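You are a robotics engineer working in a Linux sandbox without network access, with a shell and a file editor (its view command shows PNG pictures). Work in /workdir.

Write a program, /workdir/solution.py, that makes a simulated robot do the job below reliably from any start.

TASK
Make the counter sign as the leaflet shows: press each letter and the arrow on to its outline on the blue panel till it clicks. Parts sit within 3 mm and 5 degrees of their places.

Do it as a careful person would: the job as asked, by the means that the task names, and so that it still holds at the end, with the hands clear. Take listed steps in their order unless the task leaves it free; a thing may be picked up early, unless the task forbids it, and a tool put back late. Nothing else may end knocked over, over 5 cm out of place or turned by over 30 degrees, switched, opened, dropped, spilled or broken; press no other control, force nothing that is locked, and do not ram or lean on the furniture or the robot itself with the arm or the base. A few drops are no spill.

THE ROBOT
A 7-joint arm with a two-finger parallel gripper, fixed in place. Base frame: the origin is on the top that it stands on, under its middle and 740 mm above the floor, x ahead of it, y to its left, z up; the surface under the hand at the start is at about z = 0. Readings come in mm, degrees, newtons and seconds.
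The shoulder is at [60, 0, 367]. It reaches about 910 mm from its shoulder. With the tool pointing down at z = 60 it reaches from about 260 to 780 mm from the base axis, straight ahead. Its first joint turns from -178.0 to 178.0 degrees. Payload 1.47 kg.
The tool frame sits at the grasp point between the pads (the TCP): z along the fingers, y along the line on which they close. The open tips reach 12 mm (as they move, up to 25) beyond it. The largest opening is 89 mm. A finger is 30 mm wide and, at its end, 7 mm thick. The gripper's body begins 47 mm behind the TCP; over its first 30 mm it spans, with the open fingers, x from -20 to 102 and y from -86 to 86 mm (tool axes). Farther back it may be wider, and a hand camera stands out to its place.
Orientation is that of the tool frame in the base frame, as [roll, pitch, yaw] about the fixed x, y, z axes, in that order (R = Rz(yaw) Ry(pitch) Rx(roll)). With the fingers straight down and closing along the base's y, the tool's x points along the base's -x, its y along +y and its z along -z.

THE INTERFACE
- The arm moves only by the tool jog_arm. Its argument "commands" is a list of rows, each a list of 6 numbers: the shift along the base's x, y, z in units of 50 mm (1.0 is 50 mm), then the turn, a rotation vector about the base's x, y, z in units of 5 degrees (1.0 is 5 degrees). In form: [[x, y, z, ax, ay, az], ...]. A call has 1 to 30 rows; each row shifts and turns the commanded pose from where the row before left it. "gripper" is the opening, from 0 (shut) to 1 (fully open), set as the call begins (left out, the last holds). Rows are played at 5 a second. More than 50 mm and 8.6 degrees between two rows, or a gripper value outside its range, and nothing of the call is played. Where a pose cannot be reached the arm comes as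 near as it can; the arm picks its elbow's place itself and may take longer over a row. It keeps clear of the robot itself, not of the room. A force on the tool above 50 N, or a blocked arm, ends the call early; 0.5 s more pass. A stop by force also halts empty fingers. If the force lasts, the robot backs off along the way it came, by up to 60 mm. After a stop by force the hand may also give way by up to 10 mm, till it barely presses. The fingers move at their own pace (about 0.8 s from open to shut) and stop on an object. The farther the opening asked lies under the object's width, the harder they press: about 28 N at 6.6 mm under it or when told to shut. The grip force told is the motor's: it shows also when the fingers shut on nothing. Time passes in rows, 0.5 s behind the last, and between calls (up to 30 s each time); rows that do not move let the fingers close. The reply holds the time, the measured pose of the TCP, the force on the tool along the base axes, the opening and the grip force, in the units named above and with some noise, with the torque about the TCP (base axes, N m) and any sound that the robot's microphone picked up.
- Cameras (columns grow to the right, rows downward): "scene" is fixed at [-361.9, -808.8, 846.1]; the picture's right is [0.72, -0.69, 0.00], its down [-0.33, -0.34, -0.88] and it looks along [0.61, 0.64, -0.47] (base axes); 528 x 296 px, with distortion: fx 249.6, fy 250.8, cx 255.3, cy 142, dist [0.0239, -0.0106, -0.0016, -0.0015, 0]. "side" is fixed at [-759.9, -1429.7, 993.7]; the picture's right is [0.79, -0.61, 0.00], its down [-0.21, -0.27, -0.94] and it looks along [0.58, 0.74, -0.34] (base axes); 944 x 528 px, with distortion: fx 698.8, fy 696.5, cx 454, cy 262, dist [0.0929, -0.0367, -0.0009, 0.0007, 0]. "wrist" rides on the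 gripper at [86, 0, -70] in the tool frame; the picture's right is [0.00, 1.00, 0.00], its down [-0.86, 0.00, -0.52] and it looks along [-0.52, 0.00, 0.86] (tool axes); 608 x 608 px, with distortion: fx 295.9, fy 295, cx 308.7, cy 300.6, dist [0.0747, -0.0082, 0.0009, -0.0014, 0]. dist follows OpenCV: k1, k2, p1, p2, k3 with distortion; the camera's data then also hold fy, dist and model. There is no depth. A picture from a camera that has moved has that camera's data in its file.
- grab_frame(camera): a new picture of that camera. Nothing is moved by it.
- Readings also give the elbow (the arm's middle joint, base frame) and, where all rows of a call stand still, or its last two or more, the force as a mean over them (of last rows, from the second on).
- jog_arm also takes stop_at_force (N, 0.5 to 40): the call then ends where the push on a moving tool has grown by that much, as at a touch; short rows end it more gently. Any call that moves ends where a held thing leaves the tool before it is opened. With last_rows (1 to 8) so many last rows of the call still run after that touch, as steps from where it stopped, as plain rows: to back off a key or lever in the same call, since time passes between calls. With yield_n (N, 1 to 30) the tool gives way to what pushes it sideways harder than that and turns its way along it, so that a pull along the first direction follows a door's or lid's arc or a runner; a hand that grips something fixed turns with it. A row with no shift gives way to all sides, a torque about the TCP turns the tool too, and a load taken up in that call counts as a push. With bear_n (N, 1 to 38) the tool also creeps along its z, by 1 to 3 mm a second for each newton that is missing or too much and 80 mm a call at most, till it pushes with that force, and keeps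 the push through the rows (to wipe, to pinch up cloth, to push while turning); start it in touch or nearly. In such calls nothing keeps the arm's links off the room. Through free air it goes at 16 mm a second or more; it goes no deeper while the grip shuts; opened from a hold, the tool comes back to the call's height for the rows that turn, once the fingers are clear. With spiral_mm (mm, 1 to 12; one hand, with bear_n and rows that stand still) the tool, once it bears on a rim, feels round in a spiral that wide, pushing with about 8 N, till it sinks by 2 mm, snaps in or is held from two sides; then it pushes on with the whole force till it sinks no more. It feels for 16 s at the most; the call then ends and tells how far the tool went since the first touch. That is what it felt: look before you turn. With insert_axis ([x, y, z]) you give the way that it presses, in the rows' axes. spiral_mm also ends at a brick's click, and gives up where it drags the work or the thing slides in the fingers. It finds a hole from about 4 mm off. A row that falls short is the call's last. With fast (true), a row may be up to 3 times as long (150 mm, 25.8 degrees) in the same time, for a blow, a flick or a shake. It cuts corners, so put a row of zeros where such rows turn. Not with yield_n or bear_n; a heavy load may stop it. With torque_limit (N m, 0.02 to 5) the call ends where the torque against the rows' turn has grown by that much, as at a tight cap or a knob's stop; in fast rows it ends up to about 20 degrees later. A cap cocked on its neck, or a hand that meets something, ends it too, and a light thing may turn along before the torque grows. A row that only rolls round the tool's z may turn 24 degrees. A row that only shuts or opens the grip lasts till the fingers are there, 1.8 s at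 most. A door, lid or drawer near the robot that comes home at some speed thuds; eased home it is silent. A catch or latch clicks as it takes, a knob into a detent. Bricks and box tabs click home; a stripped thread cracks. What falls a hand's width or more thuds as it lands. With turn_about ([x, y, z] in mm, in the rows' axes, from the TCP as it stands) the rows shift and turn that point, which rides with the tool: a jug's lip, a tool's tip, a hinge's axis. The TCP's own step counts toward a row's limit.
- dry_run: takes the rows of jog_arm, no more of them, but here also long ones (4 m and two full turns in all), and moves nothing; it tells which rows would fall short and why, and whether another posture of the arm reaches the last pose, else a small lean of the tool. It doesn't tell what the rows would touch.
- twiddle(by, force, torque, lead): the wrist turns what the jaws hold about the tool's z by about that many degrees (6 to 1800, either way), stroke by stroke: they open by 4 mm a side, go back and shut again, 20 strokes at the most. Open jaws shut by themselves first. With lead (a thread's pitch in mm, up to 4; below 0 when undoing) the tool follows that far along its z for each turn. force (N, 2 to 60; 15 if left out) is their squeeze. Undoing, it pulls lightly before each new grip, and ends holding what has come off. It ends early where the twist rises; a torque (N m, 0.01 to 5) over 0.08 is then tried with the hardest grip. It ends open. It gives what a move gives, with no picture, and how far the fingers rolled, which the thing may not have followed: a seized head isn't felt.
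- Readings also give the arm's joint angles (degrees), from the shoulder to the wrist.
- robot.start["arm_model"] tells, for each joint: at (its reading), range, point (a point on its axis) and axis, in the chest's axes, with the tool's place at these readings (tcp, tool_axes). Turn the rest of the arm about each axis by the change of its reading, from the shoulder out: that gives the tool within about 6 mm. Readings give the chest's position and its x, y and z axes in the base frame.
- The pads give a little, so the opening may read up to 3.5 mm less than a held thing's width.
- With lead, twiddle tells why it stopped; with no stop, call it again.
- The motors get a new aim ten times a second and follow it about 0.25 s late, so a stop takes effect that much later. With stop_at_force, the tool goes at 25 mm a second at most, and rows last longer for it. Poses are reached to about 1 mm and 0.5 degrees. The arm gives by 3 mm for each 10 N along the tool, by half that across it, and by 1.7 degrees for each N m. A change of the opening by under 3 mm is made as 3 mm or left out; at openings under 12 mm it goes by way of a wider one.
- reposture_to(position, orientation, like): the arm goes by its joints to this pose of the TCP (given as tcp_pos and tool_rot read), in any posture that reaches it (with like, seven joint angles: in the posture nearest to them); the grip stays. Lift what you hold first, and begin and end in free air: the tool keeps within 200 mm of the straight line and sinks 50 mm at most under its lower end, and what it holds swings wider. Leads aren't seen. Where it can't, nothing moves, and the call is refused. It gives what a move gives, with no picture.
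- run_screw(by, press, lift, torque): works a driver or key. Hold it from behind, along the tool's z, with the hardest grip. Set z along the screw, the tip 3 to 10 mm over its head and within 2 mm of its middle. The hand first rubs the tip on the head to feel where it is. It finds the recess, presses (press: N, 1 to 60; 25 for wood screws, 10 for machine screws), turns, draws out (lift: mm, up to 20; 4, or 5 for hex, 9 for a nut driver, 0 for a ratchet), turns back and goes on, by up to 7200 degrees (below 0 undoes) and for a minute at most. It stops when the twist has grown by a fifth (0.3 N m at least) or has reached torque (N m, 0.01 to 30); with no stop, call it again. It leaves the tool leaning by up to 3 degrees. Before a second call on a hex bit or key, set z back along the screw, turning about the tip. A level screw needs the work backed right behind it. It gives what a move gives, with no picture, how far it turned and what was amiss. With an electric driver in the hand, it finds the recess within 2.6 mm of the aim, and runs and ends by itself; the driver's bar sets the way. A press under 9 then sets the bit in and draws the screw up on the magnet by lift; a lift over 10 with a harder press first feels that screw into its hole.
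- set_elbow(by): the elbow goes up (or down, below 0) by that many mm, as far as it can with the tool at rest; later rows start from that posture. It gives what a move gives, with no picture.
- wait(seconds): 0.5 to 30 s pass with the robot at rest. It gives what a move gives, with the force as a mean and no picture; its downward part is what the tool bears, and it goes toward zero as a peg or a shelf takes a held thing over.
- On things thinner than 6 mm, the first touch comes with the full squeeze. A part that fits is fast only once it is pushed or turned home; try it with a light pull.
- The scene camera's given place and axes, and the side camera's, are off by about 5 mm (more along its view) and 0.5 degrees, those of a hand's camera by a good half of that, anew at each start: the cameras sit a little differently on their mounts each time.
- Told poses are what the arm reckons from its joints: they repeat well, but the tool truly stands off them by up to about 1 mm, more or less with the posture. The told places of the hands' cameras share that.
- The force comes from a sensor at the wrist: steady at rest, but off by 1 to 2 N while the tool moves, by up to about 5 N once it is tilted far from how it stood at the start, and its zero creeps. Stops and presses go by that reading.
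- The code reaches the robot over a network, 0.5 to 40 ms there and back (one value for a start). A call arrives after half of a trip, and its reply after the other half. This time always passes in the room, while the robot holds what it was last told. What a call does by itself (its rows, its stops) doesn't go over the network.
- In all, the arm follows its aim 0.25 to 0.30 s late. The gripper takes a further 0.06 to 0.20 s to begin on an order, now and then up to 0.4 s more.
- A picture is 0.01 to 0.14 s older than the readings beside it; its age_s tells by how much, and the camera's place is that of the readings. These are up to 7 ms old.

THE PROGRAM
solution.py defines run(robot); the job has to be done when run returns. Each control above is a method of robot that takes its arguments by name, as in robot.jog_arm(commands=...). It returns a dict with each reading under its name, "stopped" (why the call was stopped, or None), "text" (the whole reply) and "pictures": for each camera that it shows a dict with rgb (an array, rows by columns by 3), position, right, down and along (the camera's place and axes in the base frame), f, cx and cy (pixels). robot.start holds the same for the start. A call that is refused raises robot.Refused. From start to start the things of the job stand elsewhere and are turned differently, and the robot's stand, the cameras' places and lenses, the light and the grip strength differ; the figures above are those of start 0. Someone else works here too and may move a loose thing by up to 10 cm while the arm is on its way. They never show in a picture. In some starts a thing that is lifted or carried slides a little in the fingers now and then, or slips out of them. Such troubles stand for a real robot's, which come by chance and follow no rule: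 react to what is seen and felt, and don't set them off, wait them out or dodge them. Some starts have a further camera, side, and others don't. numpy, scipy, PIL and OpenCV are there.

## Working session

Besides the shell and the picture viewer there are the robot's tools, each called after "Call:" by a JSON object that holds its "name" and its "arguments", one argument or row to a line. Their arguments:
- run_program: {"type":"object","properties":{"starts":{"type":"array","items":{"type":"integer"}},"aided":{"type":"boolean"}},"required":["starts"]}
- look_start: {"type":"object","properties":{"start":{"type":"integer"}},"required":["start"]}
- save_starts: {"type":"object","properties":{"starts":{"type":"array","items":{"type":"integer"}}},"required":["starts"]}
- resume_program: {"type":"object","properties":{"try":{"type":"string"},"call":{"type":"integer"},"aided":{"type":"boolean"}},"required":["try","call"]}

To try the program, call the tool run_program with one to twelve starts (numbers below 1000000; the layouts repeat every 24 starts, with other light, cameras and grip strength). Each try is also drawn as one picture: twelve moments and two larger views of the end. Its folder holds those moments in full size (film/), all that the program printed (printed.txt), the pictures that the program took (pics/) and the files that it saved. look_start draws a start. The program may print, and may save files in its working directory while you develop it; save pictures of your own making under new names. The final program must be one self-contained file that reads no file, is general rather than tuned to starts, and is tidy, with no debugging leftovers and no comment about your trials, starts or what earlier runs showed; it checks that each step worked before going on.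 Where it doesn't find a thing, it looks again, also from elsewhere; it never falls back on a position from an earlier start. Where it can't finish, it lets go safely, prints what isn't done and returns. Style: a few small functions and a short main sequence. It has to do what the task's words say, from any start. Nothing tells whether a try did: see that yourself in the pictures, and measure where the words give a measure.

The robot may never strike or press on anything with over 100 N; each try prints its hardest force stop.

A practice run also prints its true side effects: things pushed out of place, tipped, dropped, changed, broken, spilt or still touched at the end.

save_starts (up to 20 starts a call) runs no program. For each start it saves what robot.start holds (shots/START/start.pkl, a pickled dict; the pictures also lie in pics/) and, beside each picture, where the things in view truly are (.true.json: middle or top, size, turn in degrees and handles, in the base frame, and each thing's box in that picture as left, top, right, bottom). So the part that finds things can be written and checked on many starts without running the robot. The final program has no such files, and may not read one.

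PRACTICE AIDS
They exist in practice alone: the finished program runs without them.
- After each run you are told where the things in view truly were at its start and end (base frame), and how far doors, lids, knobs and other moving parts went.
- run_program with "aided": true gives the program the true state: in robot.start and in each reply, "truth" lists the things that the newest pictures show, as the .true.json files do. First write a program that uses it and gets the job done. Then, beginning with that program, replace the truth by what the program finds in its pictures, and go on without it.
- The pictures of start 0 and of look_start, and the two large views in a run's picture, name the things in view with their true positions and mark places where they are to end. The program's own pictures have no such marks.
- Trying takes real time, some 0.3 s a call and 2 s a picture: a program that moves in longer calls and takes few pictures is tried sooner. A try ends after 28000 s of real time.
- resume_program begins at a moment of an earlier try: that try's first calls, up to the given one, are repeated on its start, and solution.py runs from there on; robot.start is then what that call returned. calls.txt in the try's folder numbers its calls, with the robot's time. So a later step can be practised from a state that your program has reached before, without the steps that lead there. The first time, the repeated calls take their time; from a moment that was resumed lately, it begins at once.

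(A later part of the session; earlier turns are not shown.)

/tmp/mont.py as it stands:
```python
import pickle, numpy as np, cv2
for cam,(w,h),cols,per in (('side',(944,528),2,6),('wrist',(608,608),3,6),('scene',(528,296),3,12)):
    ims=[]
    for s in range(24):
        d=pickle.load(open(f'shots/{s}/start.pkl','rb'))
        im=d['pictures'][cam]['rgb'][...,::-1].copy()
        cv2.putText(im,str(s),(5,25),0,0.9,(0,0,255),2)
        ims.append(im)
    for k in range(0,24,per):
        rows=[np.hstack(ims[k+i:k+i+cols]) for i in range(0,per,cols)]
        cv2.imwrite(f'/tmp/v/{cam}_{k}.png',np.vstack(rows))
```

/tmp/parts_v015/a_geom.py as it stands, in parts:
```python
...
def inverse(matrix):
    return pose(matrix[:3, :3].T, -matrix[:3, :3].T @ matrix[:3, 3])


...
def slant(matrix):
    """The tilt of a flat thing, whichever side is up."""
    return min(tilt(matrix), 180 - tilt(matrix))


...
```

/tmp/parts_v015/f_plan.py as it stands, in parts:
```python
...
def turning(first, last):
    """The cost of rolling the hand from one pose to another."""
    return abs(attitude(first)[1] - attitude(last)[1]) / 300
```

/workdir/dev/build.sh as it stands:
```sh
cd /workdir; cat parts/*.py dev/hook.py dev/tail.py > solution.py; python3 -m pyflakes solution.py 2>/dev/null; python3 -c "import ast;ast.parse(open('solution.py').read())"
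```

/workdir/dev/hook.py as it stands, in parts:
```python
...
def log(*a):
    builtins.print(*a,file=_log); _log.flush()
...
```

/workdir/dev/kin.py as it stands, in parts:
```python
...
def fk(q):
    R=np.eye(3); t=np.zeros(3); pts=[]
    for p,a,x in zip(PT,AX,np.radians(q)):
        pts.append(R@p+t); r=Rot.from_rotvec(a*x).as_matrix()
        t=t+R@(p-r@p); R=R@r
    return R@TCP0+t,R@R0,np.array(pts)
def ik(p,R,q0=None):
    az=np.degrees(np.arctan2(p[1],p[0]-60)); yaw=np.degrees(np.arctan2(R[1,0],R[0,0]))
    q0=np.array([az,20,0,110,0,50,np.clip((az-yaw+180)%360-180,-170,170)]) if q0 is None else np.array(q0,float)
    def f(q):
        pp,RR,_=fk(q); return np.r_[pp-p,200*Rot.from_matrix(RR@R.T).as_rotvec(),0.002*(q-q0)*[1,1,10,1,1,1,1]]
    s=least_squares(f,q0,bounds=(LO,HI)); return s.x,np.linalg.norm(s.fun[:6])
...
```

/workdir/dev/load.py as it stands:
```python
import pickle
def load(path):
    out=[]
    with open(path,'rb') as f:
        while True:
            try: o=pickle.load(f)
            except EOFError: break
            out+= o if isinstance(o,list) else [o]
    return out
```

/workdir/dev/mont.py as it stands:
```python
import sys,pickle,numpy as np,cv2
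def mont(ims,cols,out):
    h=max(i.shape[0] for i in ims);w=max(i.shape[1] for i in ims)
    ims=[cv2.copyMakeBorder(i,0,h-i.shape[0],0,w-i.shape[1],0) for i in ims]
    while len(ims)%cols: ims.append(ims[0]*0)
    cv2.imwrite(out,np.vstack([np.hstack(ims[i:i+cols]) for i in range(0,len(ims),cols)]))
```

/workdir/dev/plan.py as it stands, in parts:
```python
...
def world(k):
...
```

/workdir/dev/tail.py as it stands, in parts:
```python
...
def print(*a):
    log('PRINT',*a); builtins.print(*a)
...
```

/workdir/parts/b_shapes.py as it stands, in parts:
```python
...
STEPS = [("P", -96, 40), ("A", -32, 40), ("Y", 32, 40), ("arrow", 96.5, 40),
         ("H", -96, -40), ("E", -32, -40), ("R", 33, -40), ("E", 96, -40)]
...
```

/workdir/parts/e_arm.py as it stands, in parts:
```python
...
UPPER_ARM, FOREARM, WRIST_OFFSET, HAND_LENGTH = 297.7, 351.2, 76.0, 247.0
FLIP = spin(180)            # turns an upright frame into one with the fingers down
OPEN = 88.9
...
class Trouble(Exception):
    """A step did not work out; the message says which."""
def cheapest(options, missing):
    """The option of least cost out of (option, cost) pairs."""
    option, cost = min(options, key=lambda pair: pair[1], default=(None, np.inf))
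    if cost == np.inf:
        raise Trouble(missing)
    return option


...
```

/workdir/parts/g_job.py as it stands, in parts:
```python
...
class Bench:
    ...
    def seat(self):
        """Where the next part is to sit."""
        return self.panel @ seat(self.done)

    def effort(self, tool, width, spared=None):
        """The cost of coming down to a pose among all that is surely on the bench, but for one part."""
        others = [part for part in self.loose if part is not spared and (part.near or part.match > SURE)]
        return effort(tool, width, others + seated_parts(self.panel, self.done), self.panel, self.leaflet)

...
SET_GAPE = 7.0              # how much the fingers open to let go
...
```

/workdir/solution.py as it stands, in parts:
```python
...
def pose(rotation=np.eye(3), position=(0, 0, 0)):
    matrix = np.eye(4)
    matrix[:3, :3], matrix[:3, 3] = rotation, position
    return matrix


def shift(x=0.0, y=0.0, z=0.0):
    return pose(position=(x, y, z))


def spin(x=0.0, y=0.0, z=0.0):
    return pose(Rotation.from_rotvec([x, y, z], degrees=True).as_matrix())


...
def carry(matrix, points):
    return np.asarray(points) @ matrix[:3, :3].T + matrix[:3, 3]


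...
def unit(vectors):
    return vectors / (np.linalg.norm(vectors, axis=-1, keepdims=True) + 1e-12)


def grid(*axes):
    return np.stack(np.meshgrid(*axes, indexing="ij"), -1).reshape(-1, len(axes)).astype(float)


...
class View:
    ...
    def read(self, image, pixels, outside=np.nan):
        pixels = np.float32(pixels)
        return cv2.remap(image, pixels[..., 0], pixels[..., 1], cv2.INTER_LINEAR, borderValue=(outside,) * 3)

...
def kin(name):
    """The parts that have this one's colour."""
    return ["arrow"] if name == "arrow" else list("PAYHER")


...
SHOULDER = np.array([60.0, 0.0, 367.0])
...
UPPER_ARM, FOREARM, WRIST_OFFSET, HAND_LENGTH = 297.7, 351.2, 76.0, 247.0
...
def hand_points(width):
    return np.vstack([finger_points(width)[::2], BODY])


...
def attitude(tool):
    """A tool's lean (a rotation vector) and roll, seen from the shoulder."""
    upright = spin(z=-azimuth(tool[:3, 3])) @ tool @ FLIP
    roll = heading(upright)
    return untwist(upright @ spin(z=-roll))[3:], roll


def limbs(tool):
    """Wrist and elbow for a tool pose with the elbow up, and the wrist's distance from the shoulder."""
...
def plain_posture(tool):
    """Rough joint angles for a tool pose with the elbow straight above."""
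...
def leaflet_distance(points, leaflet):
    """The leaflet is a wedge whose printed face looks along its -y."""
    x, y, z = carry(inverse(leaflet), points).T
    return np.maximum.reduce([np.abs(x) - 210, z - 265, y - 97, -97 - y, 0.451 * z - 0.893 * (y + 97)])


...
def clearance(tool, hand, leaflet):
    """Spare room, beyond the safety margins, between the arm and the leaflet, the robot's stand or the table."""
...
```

```bash
cd /workdir && grep -n "leant" runs/012_start55/log.txt runs/014_start56/log.txt runs/020_start91/log.txt | cut -c1-400; cat dev/hook.py; cat dev/tail.py; ls parts; cat > /tmp/a.py <<'E'
import sys; sys.path.insert(0,'/workdir')
from solution import *
from scipy.spatial.transform import Rotation as Rot
exec(open('/workdir/dev/kin.py').read())
np.set_printoptions(precision=0,suppress=True)
tool=pose(Rot.from_euler('xyz',[-179.7,-32,36.9],degrees=True).as_matrix(),[432.8,-58.8,56.5])
leaf=shift(380,-340)@spin(z=132)
print('model',limbs(tool),'clear',clearance(tool,hand_points(42),leaf),'att',attitude(tool),plain_posture(tool))
p,R,pts=fk([-58.7,37.3,19.2,150.3,-62,-22.9,-19.8]); print(p,pts)
print(leaflet_distance(np.linspace(pts[4],pts[3],8),leaf), leaflet_distance(np.linspace(pts[6],pts[4],4),leaf))
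w,e,_=limbs(tool); print(leaflet_distance(np.linspace(w,e,8),leaf))
q,err=ik(tool[:3,3],tool[:3,:3],plain_posture(tool)); print(q,err,fk(q)[2])
E
python3 /tmp/a.py
```

```text
runs/012_start55/log.txt:917:  [614] jog_ {'commands': 5} t=1149.5 p=[332.4, -700.0, 97.6] r=[179.6, -59.1, -48.0] F=[0.3, 0.0, -1.4] M=[-0.11, -0.07, -0.04] w=0.0/21.0 q=[73, -79, -129, 90, -2, -20, -62] the forearm leant on something, up to 30 N | stops so far: 1 | stopped in row 5: the arm was blocked; the commanded pose is now the measured one
runs/014_start56/log.txt:270:  [172] jog_ {'commands': 6} t=226.7 p=[789.9, -297.5, 94.7] r=[-164.5, -40.3, 5.3] F=[0.4, -0.3, 0.3] M=[0.04, 0.07, 0.08] w=61.1/0.1 q=[-52, 87, 55, 48, -21, 39, -47] the forearm leant on something, up to 7 N
runs/020_start91/log.txt:73:  [39] jog_ {'commands': 7} t=78.2 p=[532.4, -168.0, 72.8] r=[-179.7, -31.9, 45.0] F=[0.1, -0.1, -0.1] M=[0.0, 0.04, 0.02] w=42.1/27.5 q=[-85, 54, 52, 127, -28, 16, -66] the forearm leant on something, up to 6 N


import pickle, time, os, builtins
np.set_printoptions(suppress=True,precision=2,linewidth=220)
_log=open('log.txt','w')
def log(*a):
    builtins.print(*a,file=_log); _log.flush()
class Spy:
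    """development only: logs calls and keeps pictures with the truth"""
    def __init__(s,robot): s._r=robot; s.start=robot.start; s.Refused=robot.Refused; s.last=robot.start; s.n=0; s.f=open('shots.pkl','wb'); s.t0=time.time(); s.truth={}; s.keep(robot.start)
    def keep(s,r):
        if r.get('truth'): s.now=r['truth']
    def __getattr__(s,name):
        fn=getattr(s._r,name)
        def call(**k):
            s.n+=1
            try: r=fn(**k)
            except s.Refused as e:
                log(f'  [{s.n}] {name} REFUSED {e}'); raise
            s.keep(r)
            if name=='grab_frame':
                pickle.dump(dict(n=s.n,pic=r['pictures'][k['camera']],truth=r.get('truth'),reply={a:b for a,b in s.last.items() if a not in('pictures','truth')}),s.f); s.f.flush()
                log(f'  [{s.n}] grab')
            elif name=='dry_run': log(f'  [{s.n}] dry {r["text"][:200]}')
            else:
                s.last=r; o={a:(len(b) if a=='commands' else np.round(b,2).tolist()) for a,b in k.items() if a not in('like','orientation','position')}
                extra=[l for l in r['text'].split('\n') if not l.startswith(('t:','tcp_pos','tool_rot','force:','moment','gripper_','joint','elbow','chest'))]
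                log(f"  [{s.n}] {name[:4]} {o} t={r['t']} p={r['tcp_pos']} r={r['tool_rot']} F={r['force']} M={r['moment']} w={r['gripper_width']}/{r['gripper_force']} q={[round(x) for x in r['joint angles']]} {' | '.join(extra)}")
            return r
        return call

_run=run
def print(*a):
    log('PRINT',*a); builtins.print(*a)
def run(robot):
    robot=Spy(robot); t0=time.process_time()
    try: _run(robot)
    except Exception:
        import traceback; log(traceback.format_exc()); raise
    log('real',time.time()-robot.t0,'cpu',time.process_time()-t0)
a_geom.py
b_shapes.py
c_vision.py
d_find.py
e_arm.py
f_plan.py
g_job.py
model (array([267., -97., 251.]), array([228., -79., 600.]), np.float64(256.33254207353957)) clear 26.749258189489524 att (array([ 23., -22.,   0.]), np.float64(45.94917951249185)) [ -9.  27.   0. 159.   0. -29. -46.]
[433. -58.  57.] [[  60.    0.  367.]
 [  60.    0.  367.]
 [ 152. -152.  600.]
 [ 187. -176.  570.]
 [ 265. -154.  228.]
 [ 265. -154.  228.]
 [ 370. -107.  184.]]
[ 51.  64.  77. 110. 159. 207. 256. 305.] [129. 103.  77.  51.]
[ 97. 117. 137. 158. 185. 235. 285. 335.]
[-39.  36.   0. 147. -71. -33.  -5.] 0.0006053155459705156 [[  60.    0.  367.]
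 [  60.    0.  367.]
 [ 195. -109.  603.]
 [ 228. -135.  572.]
 [ 273. -171.  226.]
 [ 273. -171.  226.]
 [ 370. -107.  184.]]
```

```bash
cd /workdir && cmp <(cat parts/*.py | grep -v "^ *log(") solution.py && echo same; ls runs/*/log.txt | wc -l; cat > dev/wrist.py <<'E'
import sys,re,glob,json,pickle; sys.path.insert(0,'/workdir')
from solution import *
from scipy.spatial.transform import Rotation as Rot
exec(open('/workdir/dev/kin.py').read())
np.set_printoptions(precision=0,suppress=True,linewidth=200)
def leaf_of(s):
    for d in (s,s%24):
        for f in glob.glob(f'/workdir/shots/{d}/pics/*.true.json'):
            t=json.load(open(f)); t=t if isinstance(t,list) else t['things']
            for x in t:
                if 'leaflet' in x['name']: return shift(*x['centre'][:2])@spin(z=x['yaw'])
rows=[]
for f in sorted(glob.glob('/workdir/runs/*/log.txt')):
    run=f.split('/')[-2]; s=int(run.split('start')[1])
    if int(run[:3])<14: continue
    L=leaf_of(s)
    for l in open(f):
        m=re.match(r'  \[(\d+)\] (\w+) .* p=(\[.*?\]) r=(\[.*?\]) .* q=(\[.*?\])(.*)',l)
        if m:
            tool=pose(Rot.from_euler('xyz',eval(m[4]),degrees=True).as_matrix(),eval(m[3]))
            rows.append(dict(run=run,n=int(m[1]),call=m[2],tool=tool,q=np.array(eval(m[5]),float),leaf=L,extra=m[6]))
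pickle.dump(rows,open('/tmp/rows.pkl','wb'))
print(len(rows),len({r['run'] for r in rows}),sum(r['leaf'] is None for r in rows))
err=[];out=[]
for r in rows:
    p,R,pts=fk(r['q']); w,e,_=limbs(r['tool']); err.append((np.linalg.norm(w-pts[4]),np.linalg.norm(e-pts[3])))
    if r['leaf'] is not None:
        fl=carry(r['tool'],[0,0,-247])
        real=leaflet_distance(np.vstack([np.linspace(fl,pts[4],3),np.linspace(pts[4],pts[3],8)]),r['leaf']).min()
        mod=leaflet_distance(np.vstack([np.linspace(fl,w,3),np.linspace(w,e,8)]),r['leaf']).min()
        out.append((real,mod,r))
err=np.array(err); print(np.percentile(err,[50,90,99,100],axis=0))
out.sort(key=lambda o:o[0]); seen={}
for real,mod,r in out:
    if seen.get(r['run'],0)<2 and real<85:
        seen[r['run']]=seen.get(r['run'],0)+1
        print(r['run'],r['n'],r['call'],round(real),round(mod),r['q'],attitude(r['tool'])[0],r['tool'][:3,3],r['extra'][:50])
E
python3 dev/wrist.py
```

```text
same
72
10999 46 2602
[[ 12.  23.]
 [ 32.  56.]
 [ 63.  90.]
 [115. 277.]]
020_start91 39 jog_ 57 80 [-85.  54.  52. 127. -28.  16. -66.] [ 29. -13.  -0.] [ 532. -168.   73.]  the forearm leant on something, up to 6 N
015_start71 197 jog_ 68 65 [ -88.   50.   17.  106.   73.   40. -142.] [ 45. -25.   0.] [ 345. -497.   43.]  
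015_start71 198 jog_ 68 65 [ -88.   50.   17.  106.   73.   40. -142.] [ 45. -25.   0.] [ 345. -497.   43.]  mean force: [0.16, -0.33, -1.51]
015_start67 46 jog_ 71 64 [ -50.   40.   24.  122.   54.   21. -128.] [ 30. -14.  -0.] [ 532. -169.   44.]  mean force: [0.0, 0.06, 0.37]
015_start67 45 jog_ 71 64 [ -50.   40.   24.  122.   54.   21. -128.] [ 29. -14.   0.] [ 533. -169.   44.]  
020_start91 47 jog_ 74 67 [ -54.   41.   28.  123.   46.   18. -122.] [ 29. -13.   0.] [ 532. -170.   44.]  mean force: [0.08, -0.25, 0.32]
```

```bash
cd /workdir && grep -m2 -i "leaflet" runs/020_start91/log.txt | cut -c1-300; cat > /tmp/b.py <<'E'
import sys,pickle; sys.path.insert(0,'/workdir')
from solution import *
from scipy.spatial.transform import Rotation as Rot
exec(open('/workdir/dev/kin.py').read())
import matplotlib; matplotlib.use('Agg'); import matplotlib.pyplot as plt
rows=pickle.load(open('/tmp/rows.pkl','rb'))
X=[]
for r in rows:
    t=r['tool']; p,R,pts=fk(r['q']); w,e,span=limbs(t); fl=carry(t,[0,0,-247]); z=t[:3,2]
    a,b=unit(w-fl),unit(pts[4]-fl)
    phi=np.degrees(np.arctan2(np.cross(a,b)@z,a@b))
    lean,roll=attitude(t)
    X.append((phi,lean[0],lean[1],plain_posture(t)[5],r['q'][5],span,np.linalg.norm(e-pts[3]),r['call']=='set_'))
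X=np.array(X); np.save('/tmp/X.npy',X)
f,ax=plt.subplots(1,2,figsize=(15,7))
s=ax[0].scatter(X[:,1],X[:,0],c=X[:,3],s=5,cmap='jet'); plt.colorbar(s); ax[0].set_xlabel('side lean'); ax[0].set_ylabel('phi'); ax[0].grid()
s=ax[1].scatter(X[:,1],X[:,3],c=X[:,0],s=8,cmap='jet',vmin=-50,vmax=50); plt.colorbar(s); ax[1].set_ylabel('plain q6'); ax[1].grid()
plt.tight_layout(); plt.savefig('/tmp/b.png',dpi=80)
E
python3 /tmp/b.py
```

```text
Traceback (most recent call last):
  File "/tmp/b.py", line 5, in <module>
    import matplotlib; matplotlib.use('Agg'); import matplotlib.pyplot as plt
    ^^^^^^^^^^^^^^^^^
ModuleNotFoundError: No module named 'matplotlib'
```

View /tmp/b.png

```text
The path /tmp/b.png does not exist. Please provide a valid path.
```

```bash
cd /workdir && sed -i '/matplotlib/d;/^f,ax/,$d' /tmp/b.py && cat >> /tmp/b.py <<'E'
side=np.abs(X[:,1]); phi=X[:,0]*np.sign(X[:,1])
print('rows: side lean bins; cols: plain q6 bins; entries n:min/median/max of signed phi')
qb=[-60,-20,-5,10,25,45,70,130]
print(qb)
for lo,hi in ((0,3),(3,8),(8,15),(15,22),(22,30),(30,50)):
    out=[]
    for a,b in zip(qb,qb[1:]):
        m=(side>=lo)&(side<hi)&(X[:,3]>=a)&(X[:,3]<b)
        out.append(f'{m.sum():4d}:{phi[m].min():4.0f}/{np.median(phi[m]):4.0f}/{phi[m].max():4.0f}' if m.any() else ' '*19)
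    print(f'{lo:2d}-{hi:2d}',' '.join(out))
E
python3 /tmp/b.py
```

```text
rows: side lean bins; cols: plain q6 bins; entries n:min/median/max of signed phi
[-60, -20, -5, 10, 25, 45, 70, 130]
 0- 3                       35: -51/  -1/  65 1072: -59/   2/  61 3539: -41/   1/  47 3058: -27/   0/  29  591: -16/   1/  19   81: -36/   0/  37
 3- 8                       15:  29/  32/  74   91: -36/  13/  59  266: -26/   8/  38  282: -20/   4/  29  115: -18/   1/  16    2:  -1/   3/   6
 8-15   13: -14/  -6/  -2   41: -30/  29/  76  213: -18/  23/  63  271: -16/  19/  45  345: -33/   8/  34  150: -17/   1/  20   27: -15/  -4/  10
15-22   12: -34/ -25/  17                       28:  23/  41/  55  105: -13/  28/  48  122:  -4/   8/  28   64:  -8/   8/  21   14:  -1/   5/  13
22-30   16: -53/  26/  98    2:  67/  67/  68   59: -12/  42/  52   27:  29/  32/  41   46: -44/  23/  37   22:  -8/  14/  28   65:  -0/   8/  18
30-50                        8:  52/  56/  62    9:  42/  48/  54   67:  -8/  32/  50   25:  13/  26/  30   18:   9/  23/  34   83:  -0/  18/  33
```

```bash
cd /workdir && cat > /tmp/c.py <<'E'
import sys,pickle; sys.path.insert(0,'/workdir')
from solution import *
from scipy.spatial.transform import Rotation as Rot
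exec(open('/workdir/dev/kin.py').read())
np.set_printoptions(precision=0,suppress=True,linewidth=200)
rows=pickle.load(open('/tmp/rows.pkl','rb'))
for r in rows: r['pts']=fk(r['q'])[2]
def limbs2(tool,k,turn=0):
    flange = carry(tool, [0, 0, -HAND_LENGTH])
    outward = unit((flange - SHOULDER) * (1, 1, 0))
    turn = turn + k*attitude(tool)[0][0]
    x,y,_=outward@tool[:3,:3]
    wrist = flange - WRIST_OFFSET * (tool@spin(z=turn))[:3,:3]@unit(np.array([x,y,0]))
    span = np.linalg.norm(wrist - SHOULDER)
    line, foot = (wrist - SHOULDER) / span, (span ** 2 + UPPER_ARM ** 2 - FOREARM ** 2) / (2 * span)
    rise = np.sqrt(max(UPPER_ARM ** 2 - foot ** 2, 0)) * unit(np.array([0, 0, 1]) - line * line[2])
    return wrist, SHOULDER + foot * line + rise, span
for k in (0,0.7,1,1.3,1.6):
    e=np.array([[np.linalg.norm(a-b) for a,b in zip(limbs2(r['tool'],k)[:2],r['pts'][[4,3]])] for r in rows])
    s=np.array([r['call']=='set_' for r in rows])
    print(k,'all wrist',np.percentile(e[:,0],[50,90,99,100]),'elbow',np.percentile(e[:,1],[50,90,99,100]),' after set',s.sum(),np.percentile(e[s,0],[50,90,100]),np.percentile(e[s,1],[50,90,100]))
E
python3 /tmp/c.py; cat dev/mc.py | head -70; sed -n 1,40p dev/layouts.py
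```

```text
0 all wrist [ 12.  32.  63. 115.] elbow [ 23.  56.  90. 277.]  after set 197 [18. 37. 81.] [ 50.  66. 149.]
0.7 all wrist [ 11.  28.  57. 101.] elbow [ 23.  58.  94. 274.]  after set 197 [17. 33. 79.] [ 51.  67. 149.]
1 all wrist [11. 28. 56. 96.] elbow [ 24.  59.  95. 272.]  after set 197 [18. 31. 88.] [ 53.  68. 150.]
1.3 all wrist [ 12.  29.  56. 103.] elbow [ 24.  59.  95. 271.]  after set 197 [19. 33. 96.] [ 53.  69. 154.]
1.6 all wrist [ 12.  30.  57. 110.] elbow [ 24.  60.  96. 271.]  after set 197 [ 21.  39. 104.] [ 55.  70. 158.]
exec(open('/workdir/dev/plan.py').read().split("if __name__")[0])
rng=np.random.default_rng(int(sys.argv[1])); tot={'move':[0,0],'drop':[0,0]}; bad=[]
def overlap(a,others):
    pts=carry(a.place,along_loops(SHAPES[a.name][:1],3,0)[0])
    return any((depth_in(o.name,carry(inverse(o.place),pts))>0).any() for o in others if o.place[2,3]>9)
for k in range(int(sys.argv[1]),24,2):
    b=world(k)
    for st,(n,_,_) in enumerate(STEPS):
        b.done=st; part=b.candidates(n)[0]; home=part.place.copy(); p=choose_pinch(b,part,[]); g=home@p.tool
        b.arm.hold=p.tool; b.arm.width=p.width
        way=next(routes(shift(z=CARRY-lowest(g,b.arm.shape()))@g,shift(z=HIGH_HOVER)@b.seat()@p.tool,b.arm.shape(),b.leaflet,30),None) or [g]; b.arm.hold=None
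        others=[o for o in b.loose if o is not part]
        for kind in ('move','drop'):
          for _ in range(4):
            if kind=='move':
                a=rng.uniform(0,6.28); r=rng.uniform(50,100); T=shift(r*np.cos(a),r*np.sin(a))@home@spin(z=rng.uniform(-20,20))
            else: T=shift(*rng.normal(0,12,2))@way[rng.integers(len(way))]@inverse(p.tool)@spin(z=rng.normal(0,15))
            loc=carry(inverse(b.panel),T[:3,3]); on=(np.abs(loc[:2])<PANEL_HALF).all()
            if kind=='move' and (np.abs(loc[:2])<PANEL_HALF+30).all(): continue
            cell=np.rint((T[:2,3]-CHART_POINTS[0,0,:2])/CELL).astype(int); board=b.bare[cell[1],cell[0]]==0
            part.place=levelled(T,24 if on else 17 if board else 8)
            if overlap(part,others+seated_parts(b.panel,st)) or leaflet_distance(carry(part.place,corners(n)),b.leaflet).min()<0 or stand_distance(part.place[None,:3,3]+(0,0,70))[0]<25: continue
            tot[kind][1]+=1
            try: choose_pinch(b,part,[])
            except Trouble:
                tot[kind][0]+=1; c=part.place[:3,3]
                print(kind,k,n,c.round(),'r',round(np.hypot(c[0]-60,c[1])),'leaf',leaflet_distance(c[None],b.leaflet).round(),'stand',stand_distance(c[None]+(0,0,70)).round(),'nb',min([999]+[round(np.linalg.norm(o.place[:2,3]-c[:2])) for o in others]),flush=True)
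        part.place=home; b.loose.remove(part); b.arm.focus=home[:3,3]
print(tot)
import glob,json
def layout(k):
    out={}
    def add(ts):
        for t in ts or []:
            key=(t['name'],)+((tuple(np.round(np.array(t['centre'][:2])/30)),) if t['name']=='letter e' else ())
            out.setdefault(key,t)
    for f in glob.glob(f'/workdir/shots/{k}/pics/*.true.json'):
        j=json.load(open(f)); add(j if isinstance(j,list) else j.get('things',j.get('truth')))
    for d in glob.glob(f'/workdir/runs/00[69]_start{k+24}/shots.pkl'):
        for sh in load(d): add(sh['truth'])
    return list(out.values())
def tpose(t): return shift(*t['centre'])@spin(z=t['yaw'])
def named(ts,n): return [t for t in ts if t['name']==n]
```

```bash
cd /workdir && cat dev/plan.py; cat dev/base.py | head -20; grep -n "def clearance" -A9 parts/e_arm.py; nproc
```

```text
exec(open('/workdir/dev/lib.py').read())
class FakeArm:
    def __init__(s): s.tool=tool_pose([400,0,200]); s.hold=None; s.width=OPEN; s.focus=SHOULDER
    shape=Arm.shape
def world(k):
    L=layout(k); b=Bench(FakeArm()); p=named(L,'blue sign panel')[0]; b.panel=levelled(tpose(p),PANEL_TOP)
    lf=named(L,'counter sign leaflet')[0]; b.leaflet=levelled(tpose(lf),0)
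    if carry(inverse(b.leaflet),b.panel[:3,3])[1]>0: b.leaflet=b.leaflet@spin(z=180)
    boards=[t for t in L if 'board' in t['name'] and 'letter' in t['name']]
    for t in L:
        n=tname(t)
        if n and n in SHAPES:
            T=tpose(t)
            if t['centre'][2]<16.6 and boards:
                B=min(boards,key=lambda q:np.linalg.norm(np.subtract(q['centre'],t['centre']))); loc=carry(inverse(tpose(B)),t['centre'])
                ax=np.argmax(np.abs(loc[:2])); d=tpose(B)[:3,ax]*np.sign(loc[ax]); T=shift(*t['centre'])@spin(*np.cross([0,0,1],d)*18)@spin(z=t['yaw'])
            b.loose.append(Part(n,T,1,True))
    b.bare=np.ones(CHART_POINTS.shape[:2])
    for B in boards: b.bare[box_distance(carry(inverse(tpose(B)),CHART_POINTS.reshape(-1,3)),(-100,-100,-50),(100,100,50)).reshape(b.bare.shape)<0]=0
    return b
if __name__=='__main__':
  for k in map(int,sys.argv[1:]):
    b=world(k); out=[]
    for st,(n,_,_) in enumerate(STEPS):
        b.done=st; part=b.candidates(n)[0]
        try:
            p=choose_pinch(b,part,[]); g=part.place@p.tool; take=b.effort(g,p.width+GAPE,part); s=b.effort(b.seat()@p.tool,p.width+SET_GAPE,part)
            b.arm.hold=p.tool; b.arm.width=p.width; ok=s==np.inf or next(routes(shift(z=CARRY-lowest(g,b.arm.shape()))@g,shift(z=HIGH_HOVER)@b.seat()@p.tool,b.arm.shape(),b.leaflet,30),None) is not None
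            t=min(c+effort(tl,0,[],b.panel,b.leaflet) for tl,c in pokes(carry(b.seat(),[0,0,8])))
            out.append(f"{n[0]}{'~' if tilt(part.place)>5 else ''}:{slant(p.tool):.0f} {take:.0f}/{s:.0f}/{t:.0f}{'' if ok else ' NOROUTE'}")
            b.arm.hold=None; b.arm.tool=b.seat()@p.tool if s<np.inf else g
        except Trouble as e: out.append(f"{n}: NONE{part.place[:3,3]}")
        b.loose.remove(part); b.arm.focus=part.place[:3,3]
    print(k,' | '.join(out),flush=True)
import numpy as np, cv2, pickle, time, os
from scipy.spatial.transform import Rotation as Rot
np.set_printoptions(suppress=True,precision=2,linewidth=200)

def rotz(d): return Rot.from_euler('z',d,degrees=True).as_matrix()
def down(yaw,lean=0.0):
    # tool x points along yaw; lean>0 turns the fingers toward the tool's x
    return rotz(yaw)@np.diag([1.,-1,-1])@Rot.from_euler('y',lean,degrees=True).as_matrix()
class Arm:
    def __init__(s,robot):
        s.robot=robot; s.log=[]; s.take(robot.start); s.shots=[]
    def take(s,r):
        s.r=r; s.p=np.array(r['tcp_pos'],float); s.R=Rot.from_euler('xyz',r['tool_rot'],degrees=True).as_matrix()
        return r
    def rows(s,p,R,step=45,turn=8):
        d=np.asarray(p,float)-s.p; w=Rot.from_matrix(R@s.R.T).as_rotvec(degrees=True)
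        n=int(max(1,np.ceil(np.linalg.norm(d)/step),np.ceil(np.linalg.norm(w)/turn)))
        return [list(np.r_[d/n/50,w/n/5])]*n
    def go(s,p,R=None,step=45,turn=8,**k):
        R=s.R if R is None else R
114:def clearance(tool, hand, leaflet):
115-    """Spare room, beyond the safety margins, between the arm and the leaflet, the robot's stand or the table."""
116-    hand, flange, (wrist, elbow, _) = carry(tool, hand), carry(tool, [0, 0, -HAND_LENGTH]), limbs(tool)
117-    arm = np.vstack([np.linspace(carry(tool, [0, 0, -130]), flange, 4), np.linspace(flange, wrist, 3),
118-                     np.linspace(wrist, elbow, 6)])
119-    return min(stand_distance(hand).min() - 5, wrist[2] - 100, np.linalg.norm(elbow[:2] - MAST) - 135,
120-               leaflet_distance(hand, leaflet).min() - 20, leaflet_distance(arm, leaflet).min() - 70)
121-
122-
123-def lowest(tool, hand):
2
```

```bash
cd /workdir && cat dev/lib.py | head -20; cp -r parts dev/old/parts_final_a; (time python3 dev/plan.py $(seq 0 2 23) > /tmp/p0a.txt) 2>&1 | grep real & python3 dev/plan.py $(seq 1 2 23) > /tmp/p0b.txt; wait; sort -n /tmp/p0a.txt /tmp/p0b.txt > /tmp/p0.txt; cat /tmp/p0.txt
```

```text
import glob,pickle,sys,time,json
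def log(*a): pass
for _f in sorted(glob.glob('/workdir/parts/*.py')): exec(compile(open(_f).read(),_f,'exec'))
sys.path.insert(0,'/workdir/dev')
from mont import mont
np.set_printoptions(suppress=True,precision=2,linewidth=200)
def tname(t): return 'arrow' if t['name']=='sign arrow' else t['name'][-1].upper() if t['name'].startswith('letter ') else None
def overlay(view,name,T,size=300,txt='',half=None):
    pts,pix,ways,off,tr,fr=part_edges(view,name,T,2)
    c=view.pixels(T[:3,3]); h=half or 45*view.focal[0]/np.linalg.norm(T[:3,3]-view.eye[:3,3])*1.1; k=size/2/h
    im=cv2.warpAffine(np.uint8(view.rgb[...,::-1]),np.array([[k,0,size/2-k*c[0]],[0,k,size/2-k*c[1]]]),(size,size),flags=cv2.INTER_CUBIC)
    for p,o,t in zip(pix,off,tr):
        cv2.circle(im,tuple(np.int32((p-c)*k+size/2+.5)),1,(0,200,0) if t>.3 and abs(o)<.8 else (0,0,255),-1)
    cv2.putText(im,txt,(2,12),0,.4,(255,255,0),1); return im
from load import load
exec(open('/workdir/dev/layouts.py').read())
real	1m1.044s
0 P:12 1/1/0 | A~:0 1/0/0 | Y:0 0/0/0 | a:0 0/0/0 | H~:12 2/3/3 | E:0 0/1/1 | R:0 0/0/0 | E:0 1/0/0
1 P:0 0/0/0 | A:0 0/0/0 | Y:24 4/1/0 | a:0 1/0/0 | H:0 0/0/0 | E:0 1/0/0 | R:32 4/4/0 | E:0 0/1/0
2 P:0 0/0/0 | A:0 0/0/0 | Y:24 2/1/0 | a:0 0/0/0 | H:12 4/0/0 | E:12 1/1/0 | R:32 4/3/0 | E:0 1/0/0
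3 P:0 1/0/0 | A:0 0/0/0 | Y:0 0/0/0 | a:0 0/0/0 | H~:52 4/21/0 | E:22 2/2/0 | R:12 0/0/0 | E:0 0/0/0
4 P:0 0/0/0 | A:0 0/1/0 | Y:0 1/0/0 | a~:12 1/3/0 | H:22 1/inf/0 | E:12 1/1/0 | R:22 4/3/0 | E:0 0/0/0
5 P:0 0/0/0 | A:0 0/1/0 | Y:0 0/0/0 | a:0 0/0/0 | H:0 0/0/0 | E:0 0/1/0 | R:0 0/0/0 | E~:0 1/0/0
6 P:0 0/0/0 | A:0 0/1/0 | Y:0 0/0/0 | a~:12 1/0/0 | H~:12 1/2/3 | E:0 0/2/0 | R~:0 1/0/0 | E:0 1/0/0
7 P:0 0/0/0 | A:0 1/0/0 | Y:0 0/1/0 | a:0 0/0/0 | H:22 1/1/0 | E:12 1/0/0 | R:12 0/1/0 | E:0 0/0/0
8 P:0 0/0/0 | A:0 0/0/0 | Y:12 0/0/0 | a:0 0/0/0 | H~:62 6/inf/0 | E:12 1/0/0 | R:12 0/0/0 | E:0 0/0/0
9 P:0 0/0/0 | A:0 0/0/0 | Y:0 0/0/0 | a:0 0/0/0 | H:22 2/1/0 | E:22 2/1/0 | R:0 0/0/0 | E:0 0/1/0
10 P:0 0/0/0 | A~:0 1/0/0 | Y:0 0/0/0 | a~:0 1/0/0 | H:0 0/0/0 | E:0 0/0/0 | R:12 1/0/1 | E:12 1/1/4
11 P:0 0/0/0 | A:0 1/0/0 | Y:12 0/0/0 | a:0 1/0/0 | H~:12 1/2/0 | E:12 0/0/0 | R:12 4/0/0 | E:0 0/1/0
12 P:0 0/0/0 | A:0 0/0/0 | Y~:52 4/32/0 | a:0 0/0/0 | H:22 2/11/0 | E:0 0/0/0 | R:24 2/2/0 | E:0 1/0/0
13 P:0 0/0/0 | A:0 0/0/0 | Y:12 0/0/0 | a~:0 1/0/0 | H:0 0/0/0 | E~:12 0/0/0 | R:12 0/0/0 | E:0 0/0/0
14 P:0 1/0/0 | A:0 0/1/0 | Y:12 1/0/0 | a:0 0/1/0 | H:32 4/4/0 | E:12 2/2/0 | R:12 1/0/0 | E:0 0/0/0
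15 P:0 0/0/0 | A:0 2/0/0 | Y:0 0/0/0 | a:12 1/1/0 | H:0 0/0/0 | E~:12 0/0/0 | R:12 1/0/0 | E:0 0/0/0
16 P:12 0/0/0 | A:0 0/0/0 | Y~:0 4/0/0 | a:12 0/0/0 | H:32 3/27/0 | E:22 2/2/0 | R:32 4/3/0 | E:0 1/0/0
17 P:0 0/0/0 | A:0 0/2/0 | Y:0 0/0/0 | a:0 0/0/0 | H~:32 3/4/0 | E:0 0/0/0 | R:12 1/0/0 | E~:12 0/0/0
18 P:0 0/0/0 | A:0 0/0/0 | Y:12 1/0/0 | a:0 0/0/0 | H:0 0/0/0 | E:0 0/0/0 | R:0 0/2/0 | E:0 0/0/0
19 P:32 3/3/0 | A:0 0/0/0 | Y:0 0/2/0 | a:0 0/0/0 | H:12 1/0/0 | E:12 1/0/0 | R:0 1/1/0 | E~:12 0/0/0
20 P:0 0/1/0 | A:0 0/0/0 | Y:12 1/1/0 | a:0 0/1/0 | H:22 2/3/0 | E~:32 1/3/0 | R:12 0/0/0 | E:0 0/1/0
21 P:0 0/0/0 | A:0 0/2/0 | Y:22 4/2/0 | a:12 0/3/0 | H:22 2/2/0 | E~:32 1/10/0 | R:24 4/1/0 | E:12 1/2/0
22 P:0 0/0/0 | A:0 0/0/0 | Y:0 0/0/0 | a~:0 1/0/0 | H:0 0/0/0 | E:0 1/0/0 | R:0 0/0/0 | E:12 1/0/0
23 P~:12 1/1/0 | A:0 0/0/0 | Y~:24 1/2/0 | a:0 0/0/0 | H:42 5/6/0 | E:22 2/2/0 | R:0 0/0/0 | E:0 0/1/0
```

```bash
cd /workdir && cat > /tmp/d.py <<'E'
exec(open('/workdir/dev/plan.py').read().split("if __name__")[0])
from scipy.spatial.transform import Rotation as Rot
exec(open('/workdir/dev/kin.py').read())
rows=pickle.load(open('/tmp/rows.pkl','rb'))
LF={k:world(k).leaflet for k in range(24)}
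rows.append(dict(run='027_start1214',n=220,tool=pose(Rot.from_euler('xyz',[-179.7,-32,36.9],degrees=True).as_matrix(),[432.8,-58.8,56.5]),q=[-58.7,37.3,19.2,150.3,-62,-22.9,-19.8],leaf=shift(380,-340)@spin(z=132),extra='blocked'))
out=[]
for r in rows:
    L=r['leaf'] if r['leaf'] is not None else LF[int(r['run'].split('start')[1])%24]
    t=r['tool']; pts=fk(r['q'])[2]; w,e,_=limbs(t); fl=carry(t,[0,0,-247])
    real=leaflet_distance(np.vstack([np.linspace(fl,pts[4],3),np.linspace(pts[4],pts[3],8)]),L).min()
    m=[]
    for a in (0,30,45,60):
        sw=[carry(t@spin(z=x)@inverse(t),w) for x in (-a,0,a)]
        m.append(leaflet_distance(np.vstack([np.linspace(j,e,6) for j in sw]+[fl]),L).min())
    out.append((real,m,r))
A=np.array([[o[0],*o[1]] for o in out]); near=A[:,0]<130
print(near.sum())
for i,a in enumerate((0,30,45,60)): print(a,'real-model',np.percentile((A[:,0]-A[:,1+i])[near],[0,1,5,50,95]),'share below 65',(A[:,1+i]<65).mean())
out.sort(key=lambda o:o[0]); seen={}
for real,m,r in out:
    if seen.get(r['run'],0)<2 and real<95:
        seen[r['run']]=seen.get(r['run'],0)+1
        print(r['run'],r['n'],round(real),np.round(m),np.round(r['q']),np.round(attitude(r['tool'])[0]),r['extra'][:50])
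E
python3 /tmp/d.py
```

```text
96
0 real-model [-61.36 -46.33 -23.28   0.    16.33] share below 65 0.0001818181818181818
30 real-model [-39.67 -23.88 -15.55  19.16  47.04] share below 65 0.003
45 real-model [-26.09 -23.2  -15.55  32.12  60.7 ] share below 65 0.0030909090909090908
60 real-model [-23.05 -20.87 -14.84  38.78  70.24] share below 65 0.0041818181818181815
027_start1214 220 51 [97. 64. 53. 46.] [-59.  37.  19. 150. -62. -23. -20.] [ 23. -22.   0.] blocked
020_start91 39 57 [80. 43. 29. 18.] [-85.  54.  52. 127. -28.  16. -66.] [ 29. -13.  -0.]  the forearm leant on something, up to 6 N
015_start71 197 68 [65. 31. 17.  6.] [ -88.   50.   17.  106.   73.   40. -142.] [ 45. -25.   0.]  
015_start71 198 68 [65. 31. 17.  7.] [ -88.   50.   17.  106.   73.   40. -142.] [ 45. -25.   0.]  mean force: [0.16, -0.33, -1.51]
015_start67 46 71 [64. 27. 13.  2.] [ -50.   40.   24.  122.   54.   21. -128.] [ 30. -14.  -0.]  mean force: [0.0, 0.06, 0.37]
015_start67 45 71 [64. 28. 13.  3.] [ -50.   40.   24.  122.   54.   21. -128.] [ 29. -14.   0.]  
020_start91 47 74 [67. 30. 16.  5.] [ -54.   41.   28.  123.   46.   18. -122.] [ 29. -13.   0.]  mean force: [0.08, -0.25, 0.32]
014_start56 172 86 [148. 126. 112. 103.] [-52.  87.  55.  48. -21.  39. -47.] [ 33. -27.  -0.]  the forearm leant on something, up to 7 N
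017_start67 1 95 [88. 51. 37. 26.] [ -49.   30.   22.  126.   51.   26. -122.] [ 29. -14.   0.]  mean force: [-0.02, 0.02, -0.03]
```

```bash
cd /workdir && python3 - <<'E'
p='parts/e_arm.py'; s=open(p).read()
old='''    arm = np.vstack([np.linspace(carry(tool, [0, 0, -130]), flange, 4), np.linspace(flange, wrist, 3),
                     np.linspace(wrist, elbow, 6)])
'''
new='''    forearms = [np.linspace(carry(tool @ swing @ inverse(tool), wrist), elbow, 6) for swing in WRIST_SWINGS]
    arm = np.vstack([np.linspace(carry(tool, [0, 0, -130]), flange, 4), *forearms])
'''
assert old in s; s=s.replace(old,new)
old='''FLIP = spin(180) '''
new='''WRIST_SWINGS = [spin(z=angle) for angle in (-45, 0, 45)]    # the arm may put its wrist this far round the tool
FLIP = spin(180) '''
assert s.count(old)==1; s=s.replace(old,new)
open(p,'w').write(s)
E
python3 dev/plan.py $(seq 0 2 23) > /tmp/p1a.txt & python3 dev/plan.py $(seq 1 2 23) > /tmp/p1b.txt; wait; sort -n /tmp/p1a.txt /tmp/p1b.txt > /tmp/p1.txt; diff /tmp/p0.txt /tmp/p1.txt
```

```text
20c20
< 19 P:32 3/3/0 | A:0 0/0/0 | Y:0 0/2/0 | a:0 0/0/0 | H:12 1/0/0 | E:12 1/0/0 | R:0 1/1/0 | E~:12 0/0/0
---
> 19 P:32 3/6/0 | A:0 0/0/0 | Y:0 0/2/0 | a:0 0/0/0 | H:12 1/0/0 | E:0 1/0/0 | R:0 1/1/0 | E~:12 0/0/0
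24c24
< 23 P~:12 1/1/0 | A:0 0/0/0 | Y~:24 1/2/0 | a:0 0/0/0 | H:42 5/6/0 | E:22 2/2/0 | R:0 0/0/0 | E:0 0/1/0
---
> 23 P~:12 1/1/0 | A:0 0/0/0 | Y~:24 1/2/0 | a:0 0/0/0 | H:42 5/inf/0 | E:22 2/2/0 | R:0 0/0/0 | E:0 0/1/0
```

```bash
cd /workdir && grep -n "def choose_pinch" -B2 -A18 parts/g_job.py; grep -n "def line_up" -A26 parts/g_job.py; grep -n "    def seat" -A9 parts/*.py; grep -n "SET_GAPE =" parts/*.py
```

```text
166-
167-
168:def choose_pinch(bench, part, tried):
169-    """The best pinch for taking a part: one that can also seat it or, if its back is up, turn it over."""
170-    def cost(pinch):
171-        taking = bench.effort(part.place @ pinch.tool, pinch.width + GAPE, part)
172-        if taking == np.inf:
173-            return taking
174-        if tilt(part.place) > 90:
175-            onward = min([35, *(cost + (tilt(place @ pinch.tool @ FLIP) / 25) ** 2
176-                                for place, cost in tippings(part.name, pinch.tool, pinch.width))])
177-        else:
178-            onward = min(bench.effort(bench.seat() @ pinch.tool, pinch.width + SET_GAPE, part) + 0.5 * pinch.cost, 7)
179-        repeats = sum(abs(wrap(pinch.turn - turn)) < 20 for turn in tried)
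180-        return taking + pinch.cost + onward + 2 * repeats + turning(bench.arm.tool, part.place @ pinch.tool)
181-
182-    return cheapest(((pinch, cost(pinch)) for pinch in holds_for(part)), "there is no way to take hold of it")
183-
184-
185-def crest(part):
186-    """How high a part that stands on its edge is, over its middle."""
275:def line_up(bench, name):
276-    """Bring the held part just over its studs, by pictures that show both."""
277-    arm, height = bench.arm, HIGH_HOVER
278-    for _ in range(8):
279-        goal = bench.seat() @ arm.hold
280-        if bench.effort(goal, arm.width + SET_GAPE) == np.inf:
281-            raise Trouble("it cannot be seated as it is held")
282-        arm.travel(shift(z=height) @ goal, bench.leaflet)
283-        view = arm.look()
284-        measure_hold(arm, view, name)
285-        if not bench.track_panel(view):
286-            arm.rise(CARRY)
287-            bench.see_panel()
288-        log('lineup', height, *gap(goal, bench.seat() @ arm.hold))
289-        if height == LOW_HOVER and close(goal, bench.seat() @ arm.hold, 2, 2):
290-            return
291-        height = LOW_HOVER if close(goal, bench.seat() @ arm.hold, 7, 7) else HIGH_HOVER
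292-        if height == HIGH_HOVER:
293-            arm.rise(CARRY - 2)
294-    raise Trouble("it could not be lined up with its outline")
295-
296-
297-def set_on_studs(bench, name):
298-    """Lower the held part on to its studs, feeling for them if need be, and let go."""
299-    arm = bench.arm
300-    line_up(bench, name)
301-    goal = bench.seat() @ arm.hold
parts/g_job.py:139:    def seat(self):
parts/g_job.py-140-        """Where the next part is to sit."""
parts/g_job.py-141-        return self.panel @ seat(self.done)
parts/g_job.py-142-
parts/g_job.py-143-    def effort(self, tool, width, spared=None):
parts/g_job.py-144-        """The cost of coming down to a pose among all that is surely on the bench, but for one part."""
parts/g_job.py-145-        others = [part for part in self.loose if part is not spared and (part.near or part.match > SURE)]
parts/g_job.py-146-        return effort(tool, width, others + seated_parts(self.panel, self.done), self.panel, self.leaflet)
parts/g_job.py-147-
parts/g_job.py-148-    def free_points(self):
parts/g_job.py:161:SET_GAPE = 7.0              # how much the fingers open to let go
```

```bash
cd /workdir && python3 - <<'E'
p='parts/g_job.py'; s=open(p).read()
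def rep(old,new):
    global s
    assert s.count(old)==1,old; s=s.replace(old,new)
rep('''def choose_pinch(bench, part, tried):
''','''def seatings(bench, hold, width, spared=None):
    """A hold on the next part with the cost of seating it so; an H is the same half turned, which gives two."""
    holds = [hold, spin(z=180) @ hold] if STEPS[bench.done][0] == "H" else [hold]
    return [(hold, bench.effort(bench.seat() @ hold, width + SET_GAPE, spared)) for hold in holds]


def choose_pinch(bench, part, tried):
''')
rep('''            onward = min(bench.effort(bench.seat() @ pinch.tool, pinch.width + SET_GAPE, part) + 0.5 * pinch.cost, 7)
''','''            onward = min(7, *(cost + 0.5 * pinch.cost for _, cost in seatings(bench, pinch.tool, pinch.width, part)))
''')
rep('''        goal = bench.seat() @ arm.hold
        if bench.effort(goal, arm.width + SET_GAPE) == np.inf:
            raise Trouble("it cannot be seated as it is held")
''','''        arm.hold = cheapest(((hold, cost + turning(arm.tool, bench.seat() @ hold))
                             for hold, cost in seatings(bench, arm.hold, arm.width)), "it cannot be seated as held")
        goal = bench.seat() @ arm.hold
''')
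open(p,'w').write(s)
p='dev/plan.py'; s=open(p).read()
rep("s=b.effort(b.seat()@p.tool,p.width+SET_GAPE,part)","p.tool,s=min(seatings(b,p.tool,p.width,part),key=lambda x:x[1])")
rep("""{slant(p.tool):.0f} {take""","""{slant(p.tool):.0f}({attitude(b.seat()@p.tool)[0][0]:.0f}) {take""")
open(p,'w').write(s)
E
python3 dev/plan.py $(seq 0 2 23) > /tmp/p2a.txt & python3 dev/plan.py $(seq 1 2 23) > /tmp/p2b.txt; wait; sort -n /tmp/p2a.txt /tmp/p2b.txt | sed 's/(-\?0)//g' > /tmp/p2.txt; cat /tmp/p2.txt
```

```text
0 P:12(-12) 1/1/0 | A~:0 1/0/0 | Y:0 0/0/0 | a:0 0/0/0 | H~:12(-4) 1/0/3 | E:0 0/1/1 | R:0 0/0/0 | E:0 1/0/0
1 P:0 0/0/0 | A:0 0/0/0 | Y:24(-13) 4/1/0 | a:0 1/0/0 | H:0 0/0/0 | E:0 1/0/0 | R:32(17) 4/4/0 | E:0 0/1/0
2 P:0 0/0/0 | A:0 0/0/0 | Y:24(18) 2/1/0 | a:0 0/0/0 | H:12 2/0/0 | E:12(-12) 1/1/0 | R:32(32) 4/3/0 | E:0 1/0/0
3 P:0 1/0/0 | A:0 0/0/0 | Y:0 0/0/0 | a:0 0/0/0 | H~:52(-47) 4/21/0 | E:22(-17) 2/2/0 | R:12(9) 0/0/0 | E:0 0/0/0
4 P:0 0/0/0 | A:0 0/1/0 | Y:0 1/0/0 | a~:12(3) 1/3/0 | H:12(-2) 2/0/0 | E:12(-11) 1/1/0 | R:22(-9) 4/3/0 | E:0 0/0/0
5 P:0 0/0/0 | A:0 0/1/0 | Y:0 0/0/0 | a:0 0/0/0 | H:0 0/0/0 | E:0 0/0/0 | R:0 0/0/0 | E~:0 1/0/0
6 P:0 0/0/0 | A:0 0/1/0 | Y:0 0/0/0 | a~:12(-1) 1/0/0 | H~:12(9) 0/1/3 | E:0 0/2/0 | R~:0 1/0/0 | E:0 1/0/0
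7 P:0 0/0/0 | A:0 1/0/0 | Y:0 0/1/0 | a:0 0/0/0 | H:22(-15) 1/1/0 | E:12(10) 1/0/0 | R:12(10) 0/1/0 | E:0 0/0/0
8 P:0 0/0/0 | A:0 0/0/0 | Y:12(4) 0/0/0 | a:0 0/0/0 | H~:62(-56) 6/inf/0 | E:12(-5) 1/0/0 | R:12(-10) 0/0/0 | E:0 0/0/0
9 P:0 0/0/0 | A:0 0/0/0 | Y:0 0/0/0 | a:0 0/0/0 | H:22(-13) 2/1/0 | E:22(19) 2/1/0 | R:0 0/0/0 | E:0 0/1/0
10 P:0 0/0/0 | A~:0 1/0/0 | Y:0 0/0/0 | a~:0 1/0/0 | H:0 0/0/0 | E:0 0/0/0 | R:12(9) 1/0/1 | E:12(8) 1/1/4
11 P:0 0/0/0 | A:0 1/0/0 | Y:12(7) 0/0/0 | a:0 1/0/0 | H~:12(-7) 1/0/0 | E:12(-8) 0/0/0 | R:12(-8) 4/0/0 | E:0 0/1/0
12 P:0 0/0/0 | A:0 0/0/0 | Y~:52(-52) 4/32/0 | a:0 0/0/0 | H:22(11) 2/3/0 | E:0 0/0/0 | R:24(22) 2/2/0 | E:0 1/0/0
13 P:0 0/0/0 | A:0 0/0/0 | Y:12(11) 0/0/0 | a~:0 1/0/0 | H:0 0/0/0 | E~:12(10) 0/0/0 | R:12(11) 0/0/0 | E:0 0/0/0
14 P:0 1/0/0 | A:0 0/1/0 | Y:12(-8) 1/0/0 | a:0 0/1/0 | H:32(-23) 4/4/0 | E:12(-8) 2/2/0 | R:12(-7) 1/0/0 | E:0 0/0/0
15 P:0 0/0/0 | A:0 2/0/0 | Y:0 0/0/0 | a:12(-11) 1/1/0 | H:0 0/0/0 | E~:12(-12) 0/0/0 | R:12(-11) 1/0/0 | E:0 0/0/0
16 P:12(-7) 0/0/0 | A:0 0/0/0 | Y~:0 4/0/0 | a:12(-11) 0/0/0 | H:22(11) 2/3/0 | E:22(-19) 2/2/0 | R:32(30) 4/3/0 | E:0 1/0/0
17 P:0 0/0/0 | A:0 0/2/0 | Y:0 0/0/0 | a:0 0/0/0 | H~:32(25) 3/3/0 | E:0 0/0/0 | R:12(9) 1/0/0 | E~:12(7) 0/0/0
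18 P:0 0/0/0 | A:0 0/0/0 | Y:12(7) 1/0/0 | a:0 0/0/0 | H:0 0/0/0 | E:0 0/0/0 | R:0 0/2/0 | E:0 0/0/0
19 P:32(28) 3/6/0 | A:0 0/0/0 | Y:0 0/2/0 | a:0 0/0/0 | H:12(-7) 1/0/0 | E:0 1/0/0 | R:0 1/1/0 | E~:12(-9) 0/0/0
20 P:0 0/1/0 | A:0 0/0/0 | Y:12(-12) 1/1/0 | a:0 0/1/0 | H:22(-11) 2/1/0 | E~:32(-27) 1/3/0 | R:12(-9) 0/0/0 | E:0 0/1/0
21 P:0 0/0/0 | A:0 0/2/0 | Y:22(20) 4/2/0 | a:12(9) 0/3/0 | H:22(18) 2/1/0 | E~:32(-19) 1/10/0 | R:24(-18) 4/1/0 | E:12(8) 1/2/0
22 P:0 0/0/0 | A:0 0/0/0 | Y:0 0/0/0 | a~:0 1/0/0 | H:0 0/0/0 | E:0 1/0/0 | R:0 0/0/0 | E:12(-8) 1/0/0
23 P~:12(10) 1/1/0 | A:0 0/0/0 | Y~:24(-24) 1/2/0 | a:0 0/0/0 | H:42(-36) 5/6/0 | E:22(-19) 2/2/0 | R:0 0/0/0 | E:0 0/1/0
```

```bash
cd /workdir && sh dev/build.sh && grep -c "log(" solution.py
```

```text
23
```

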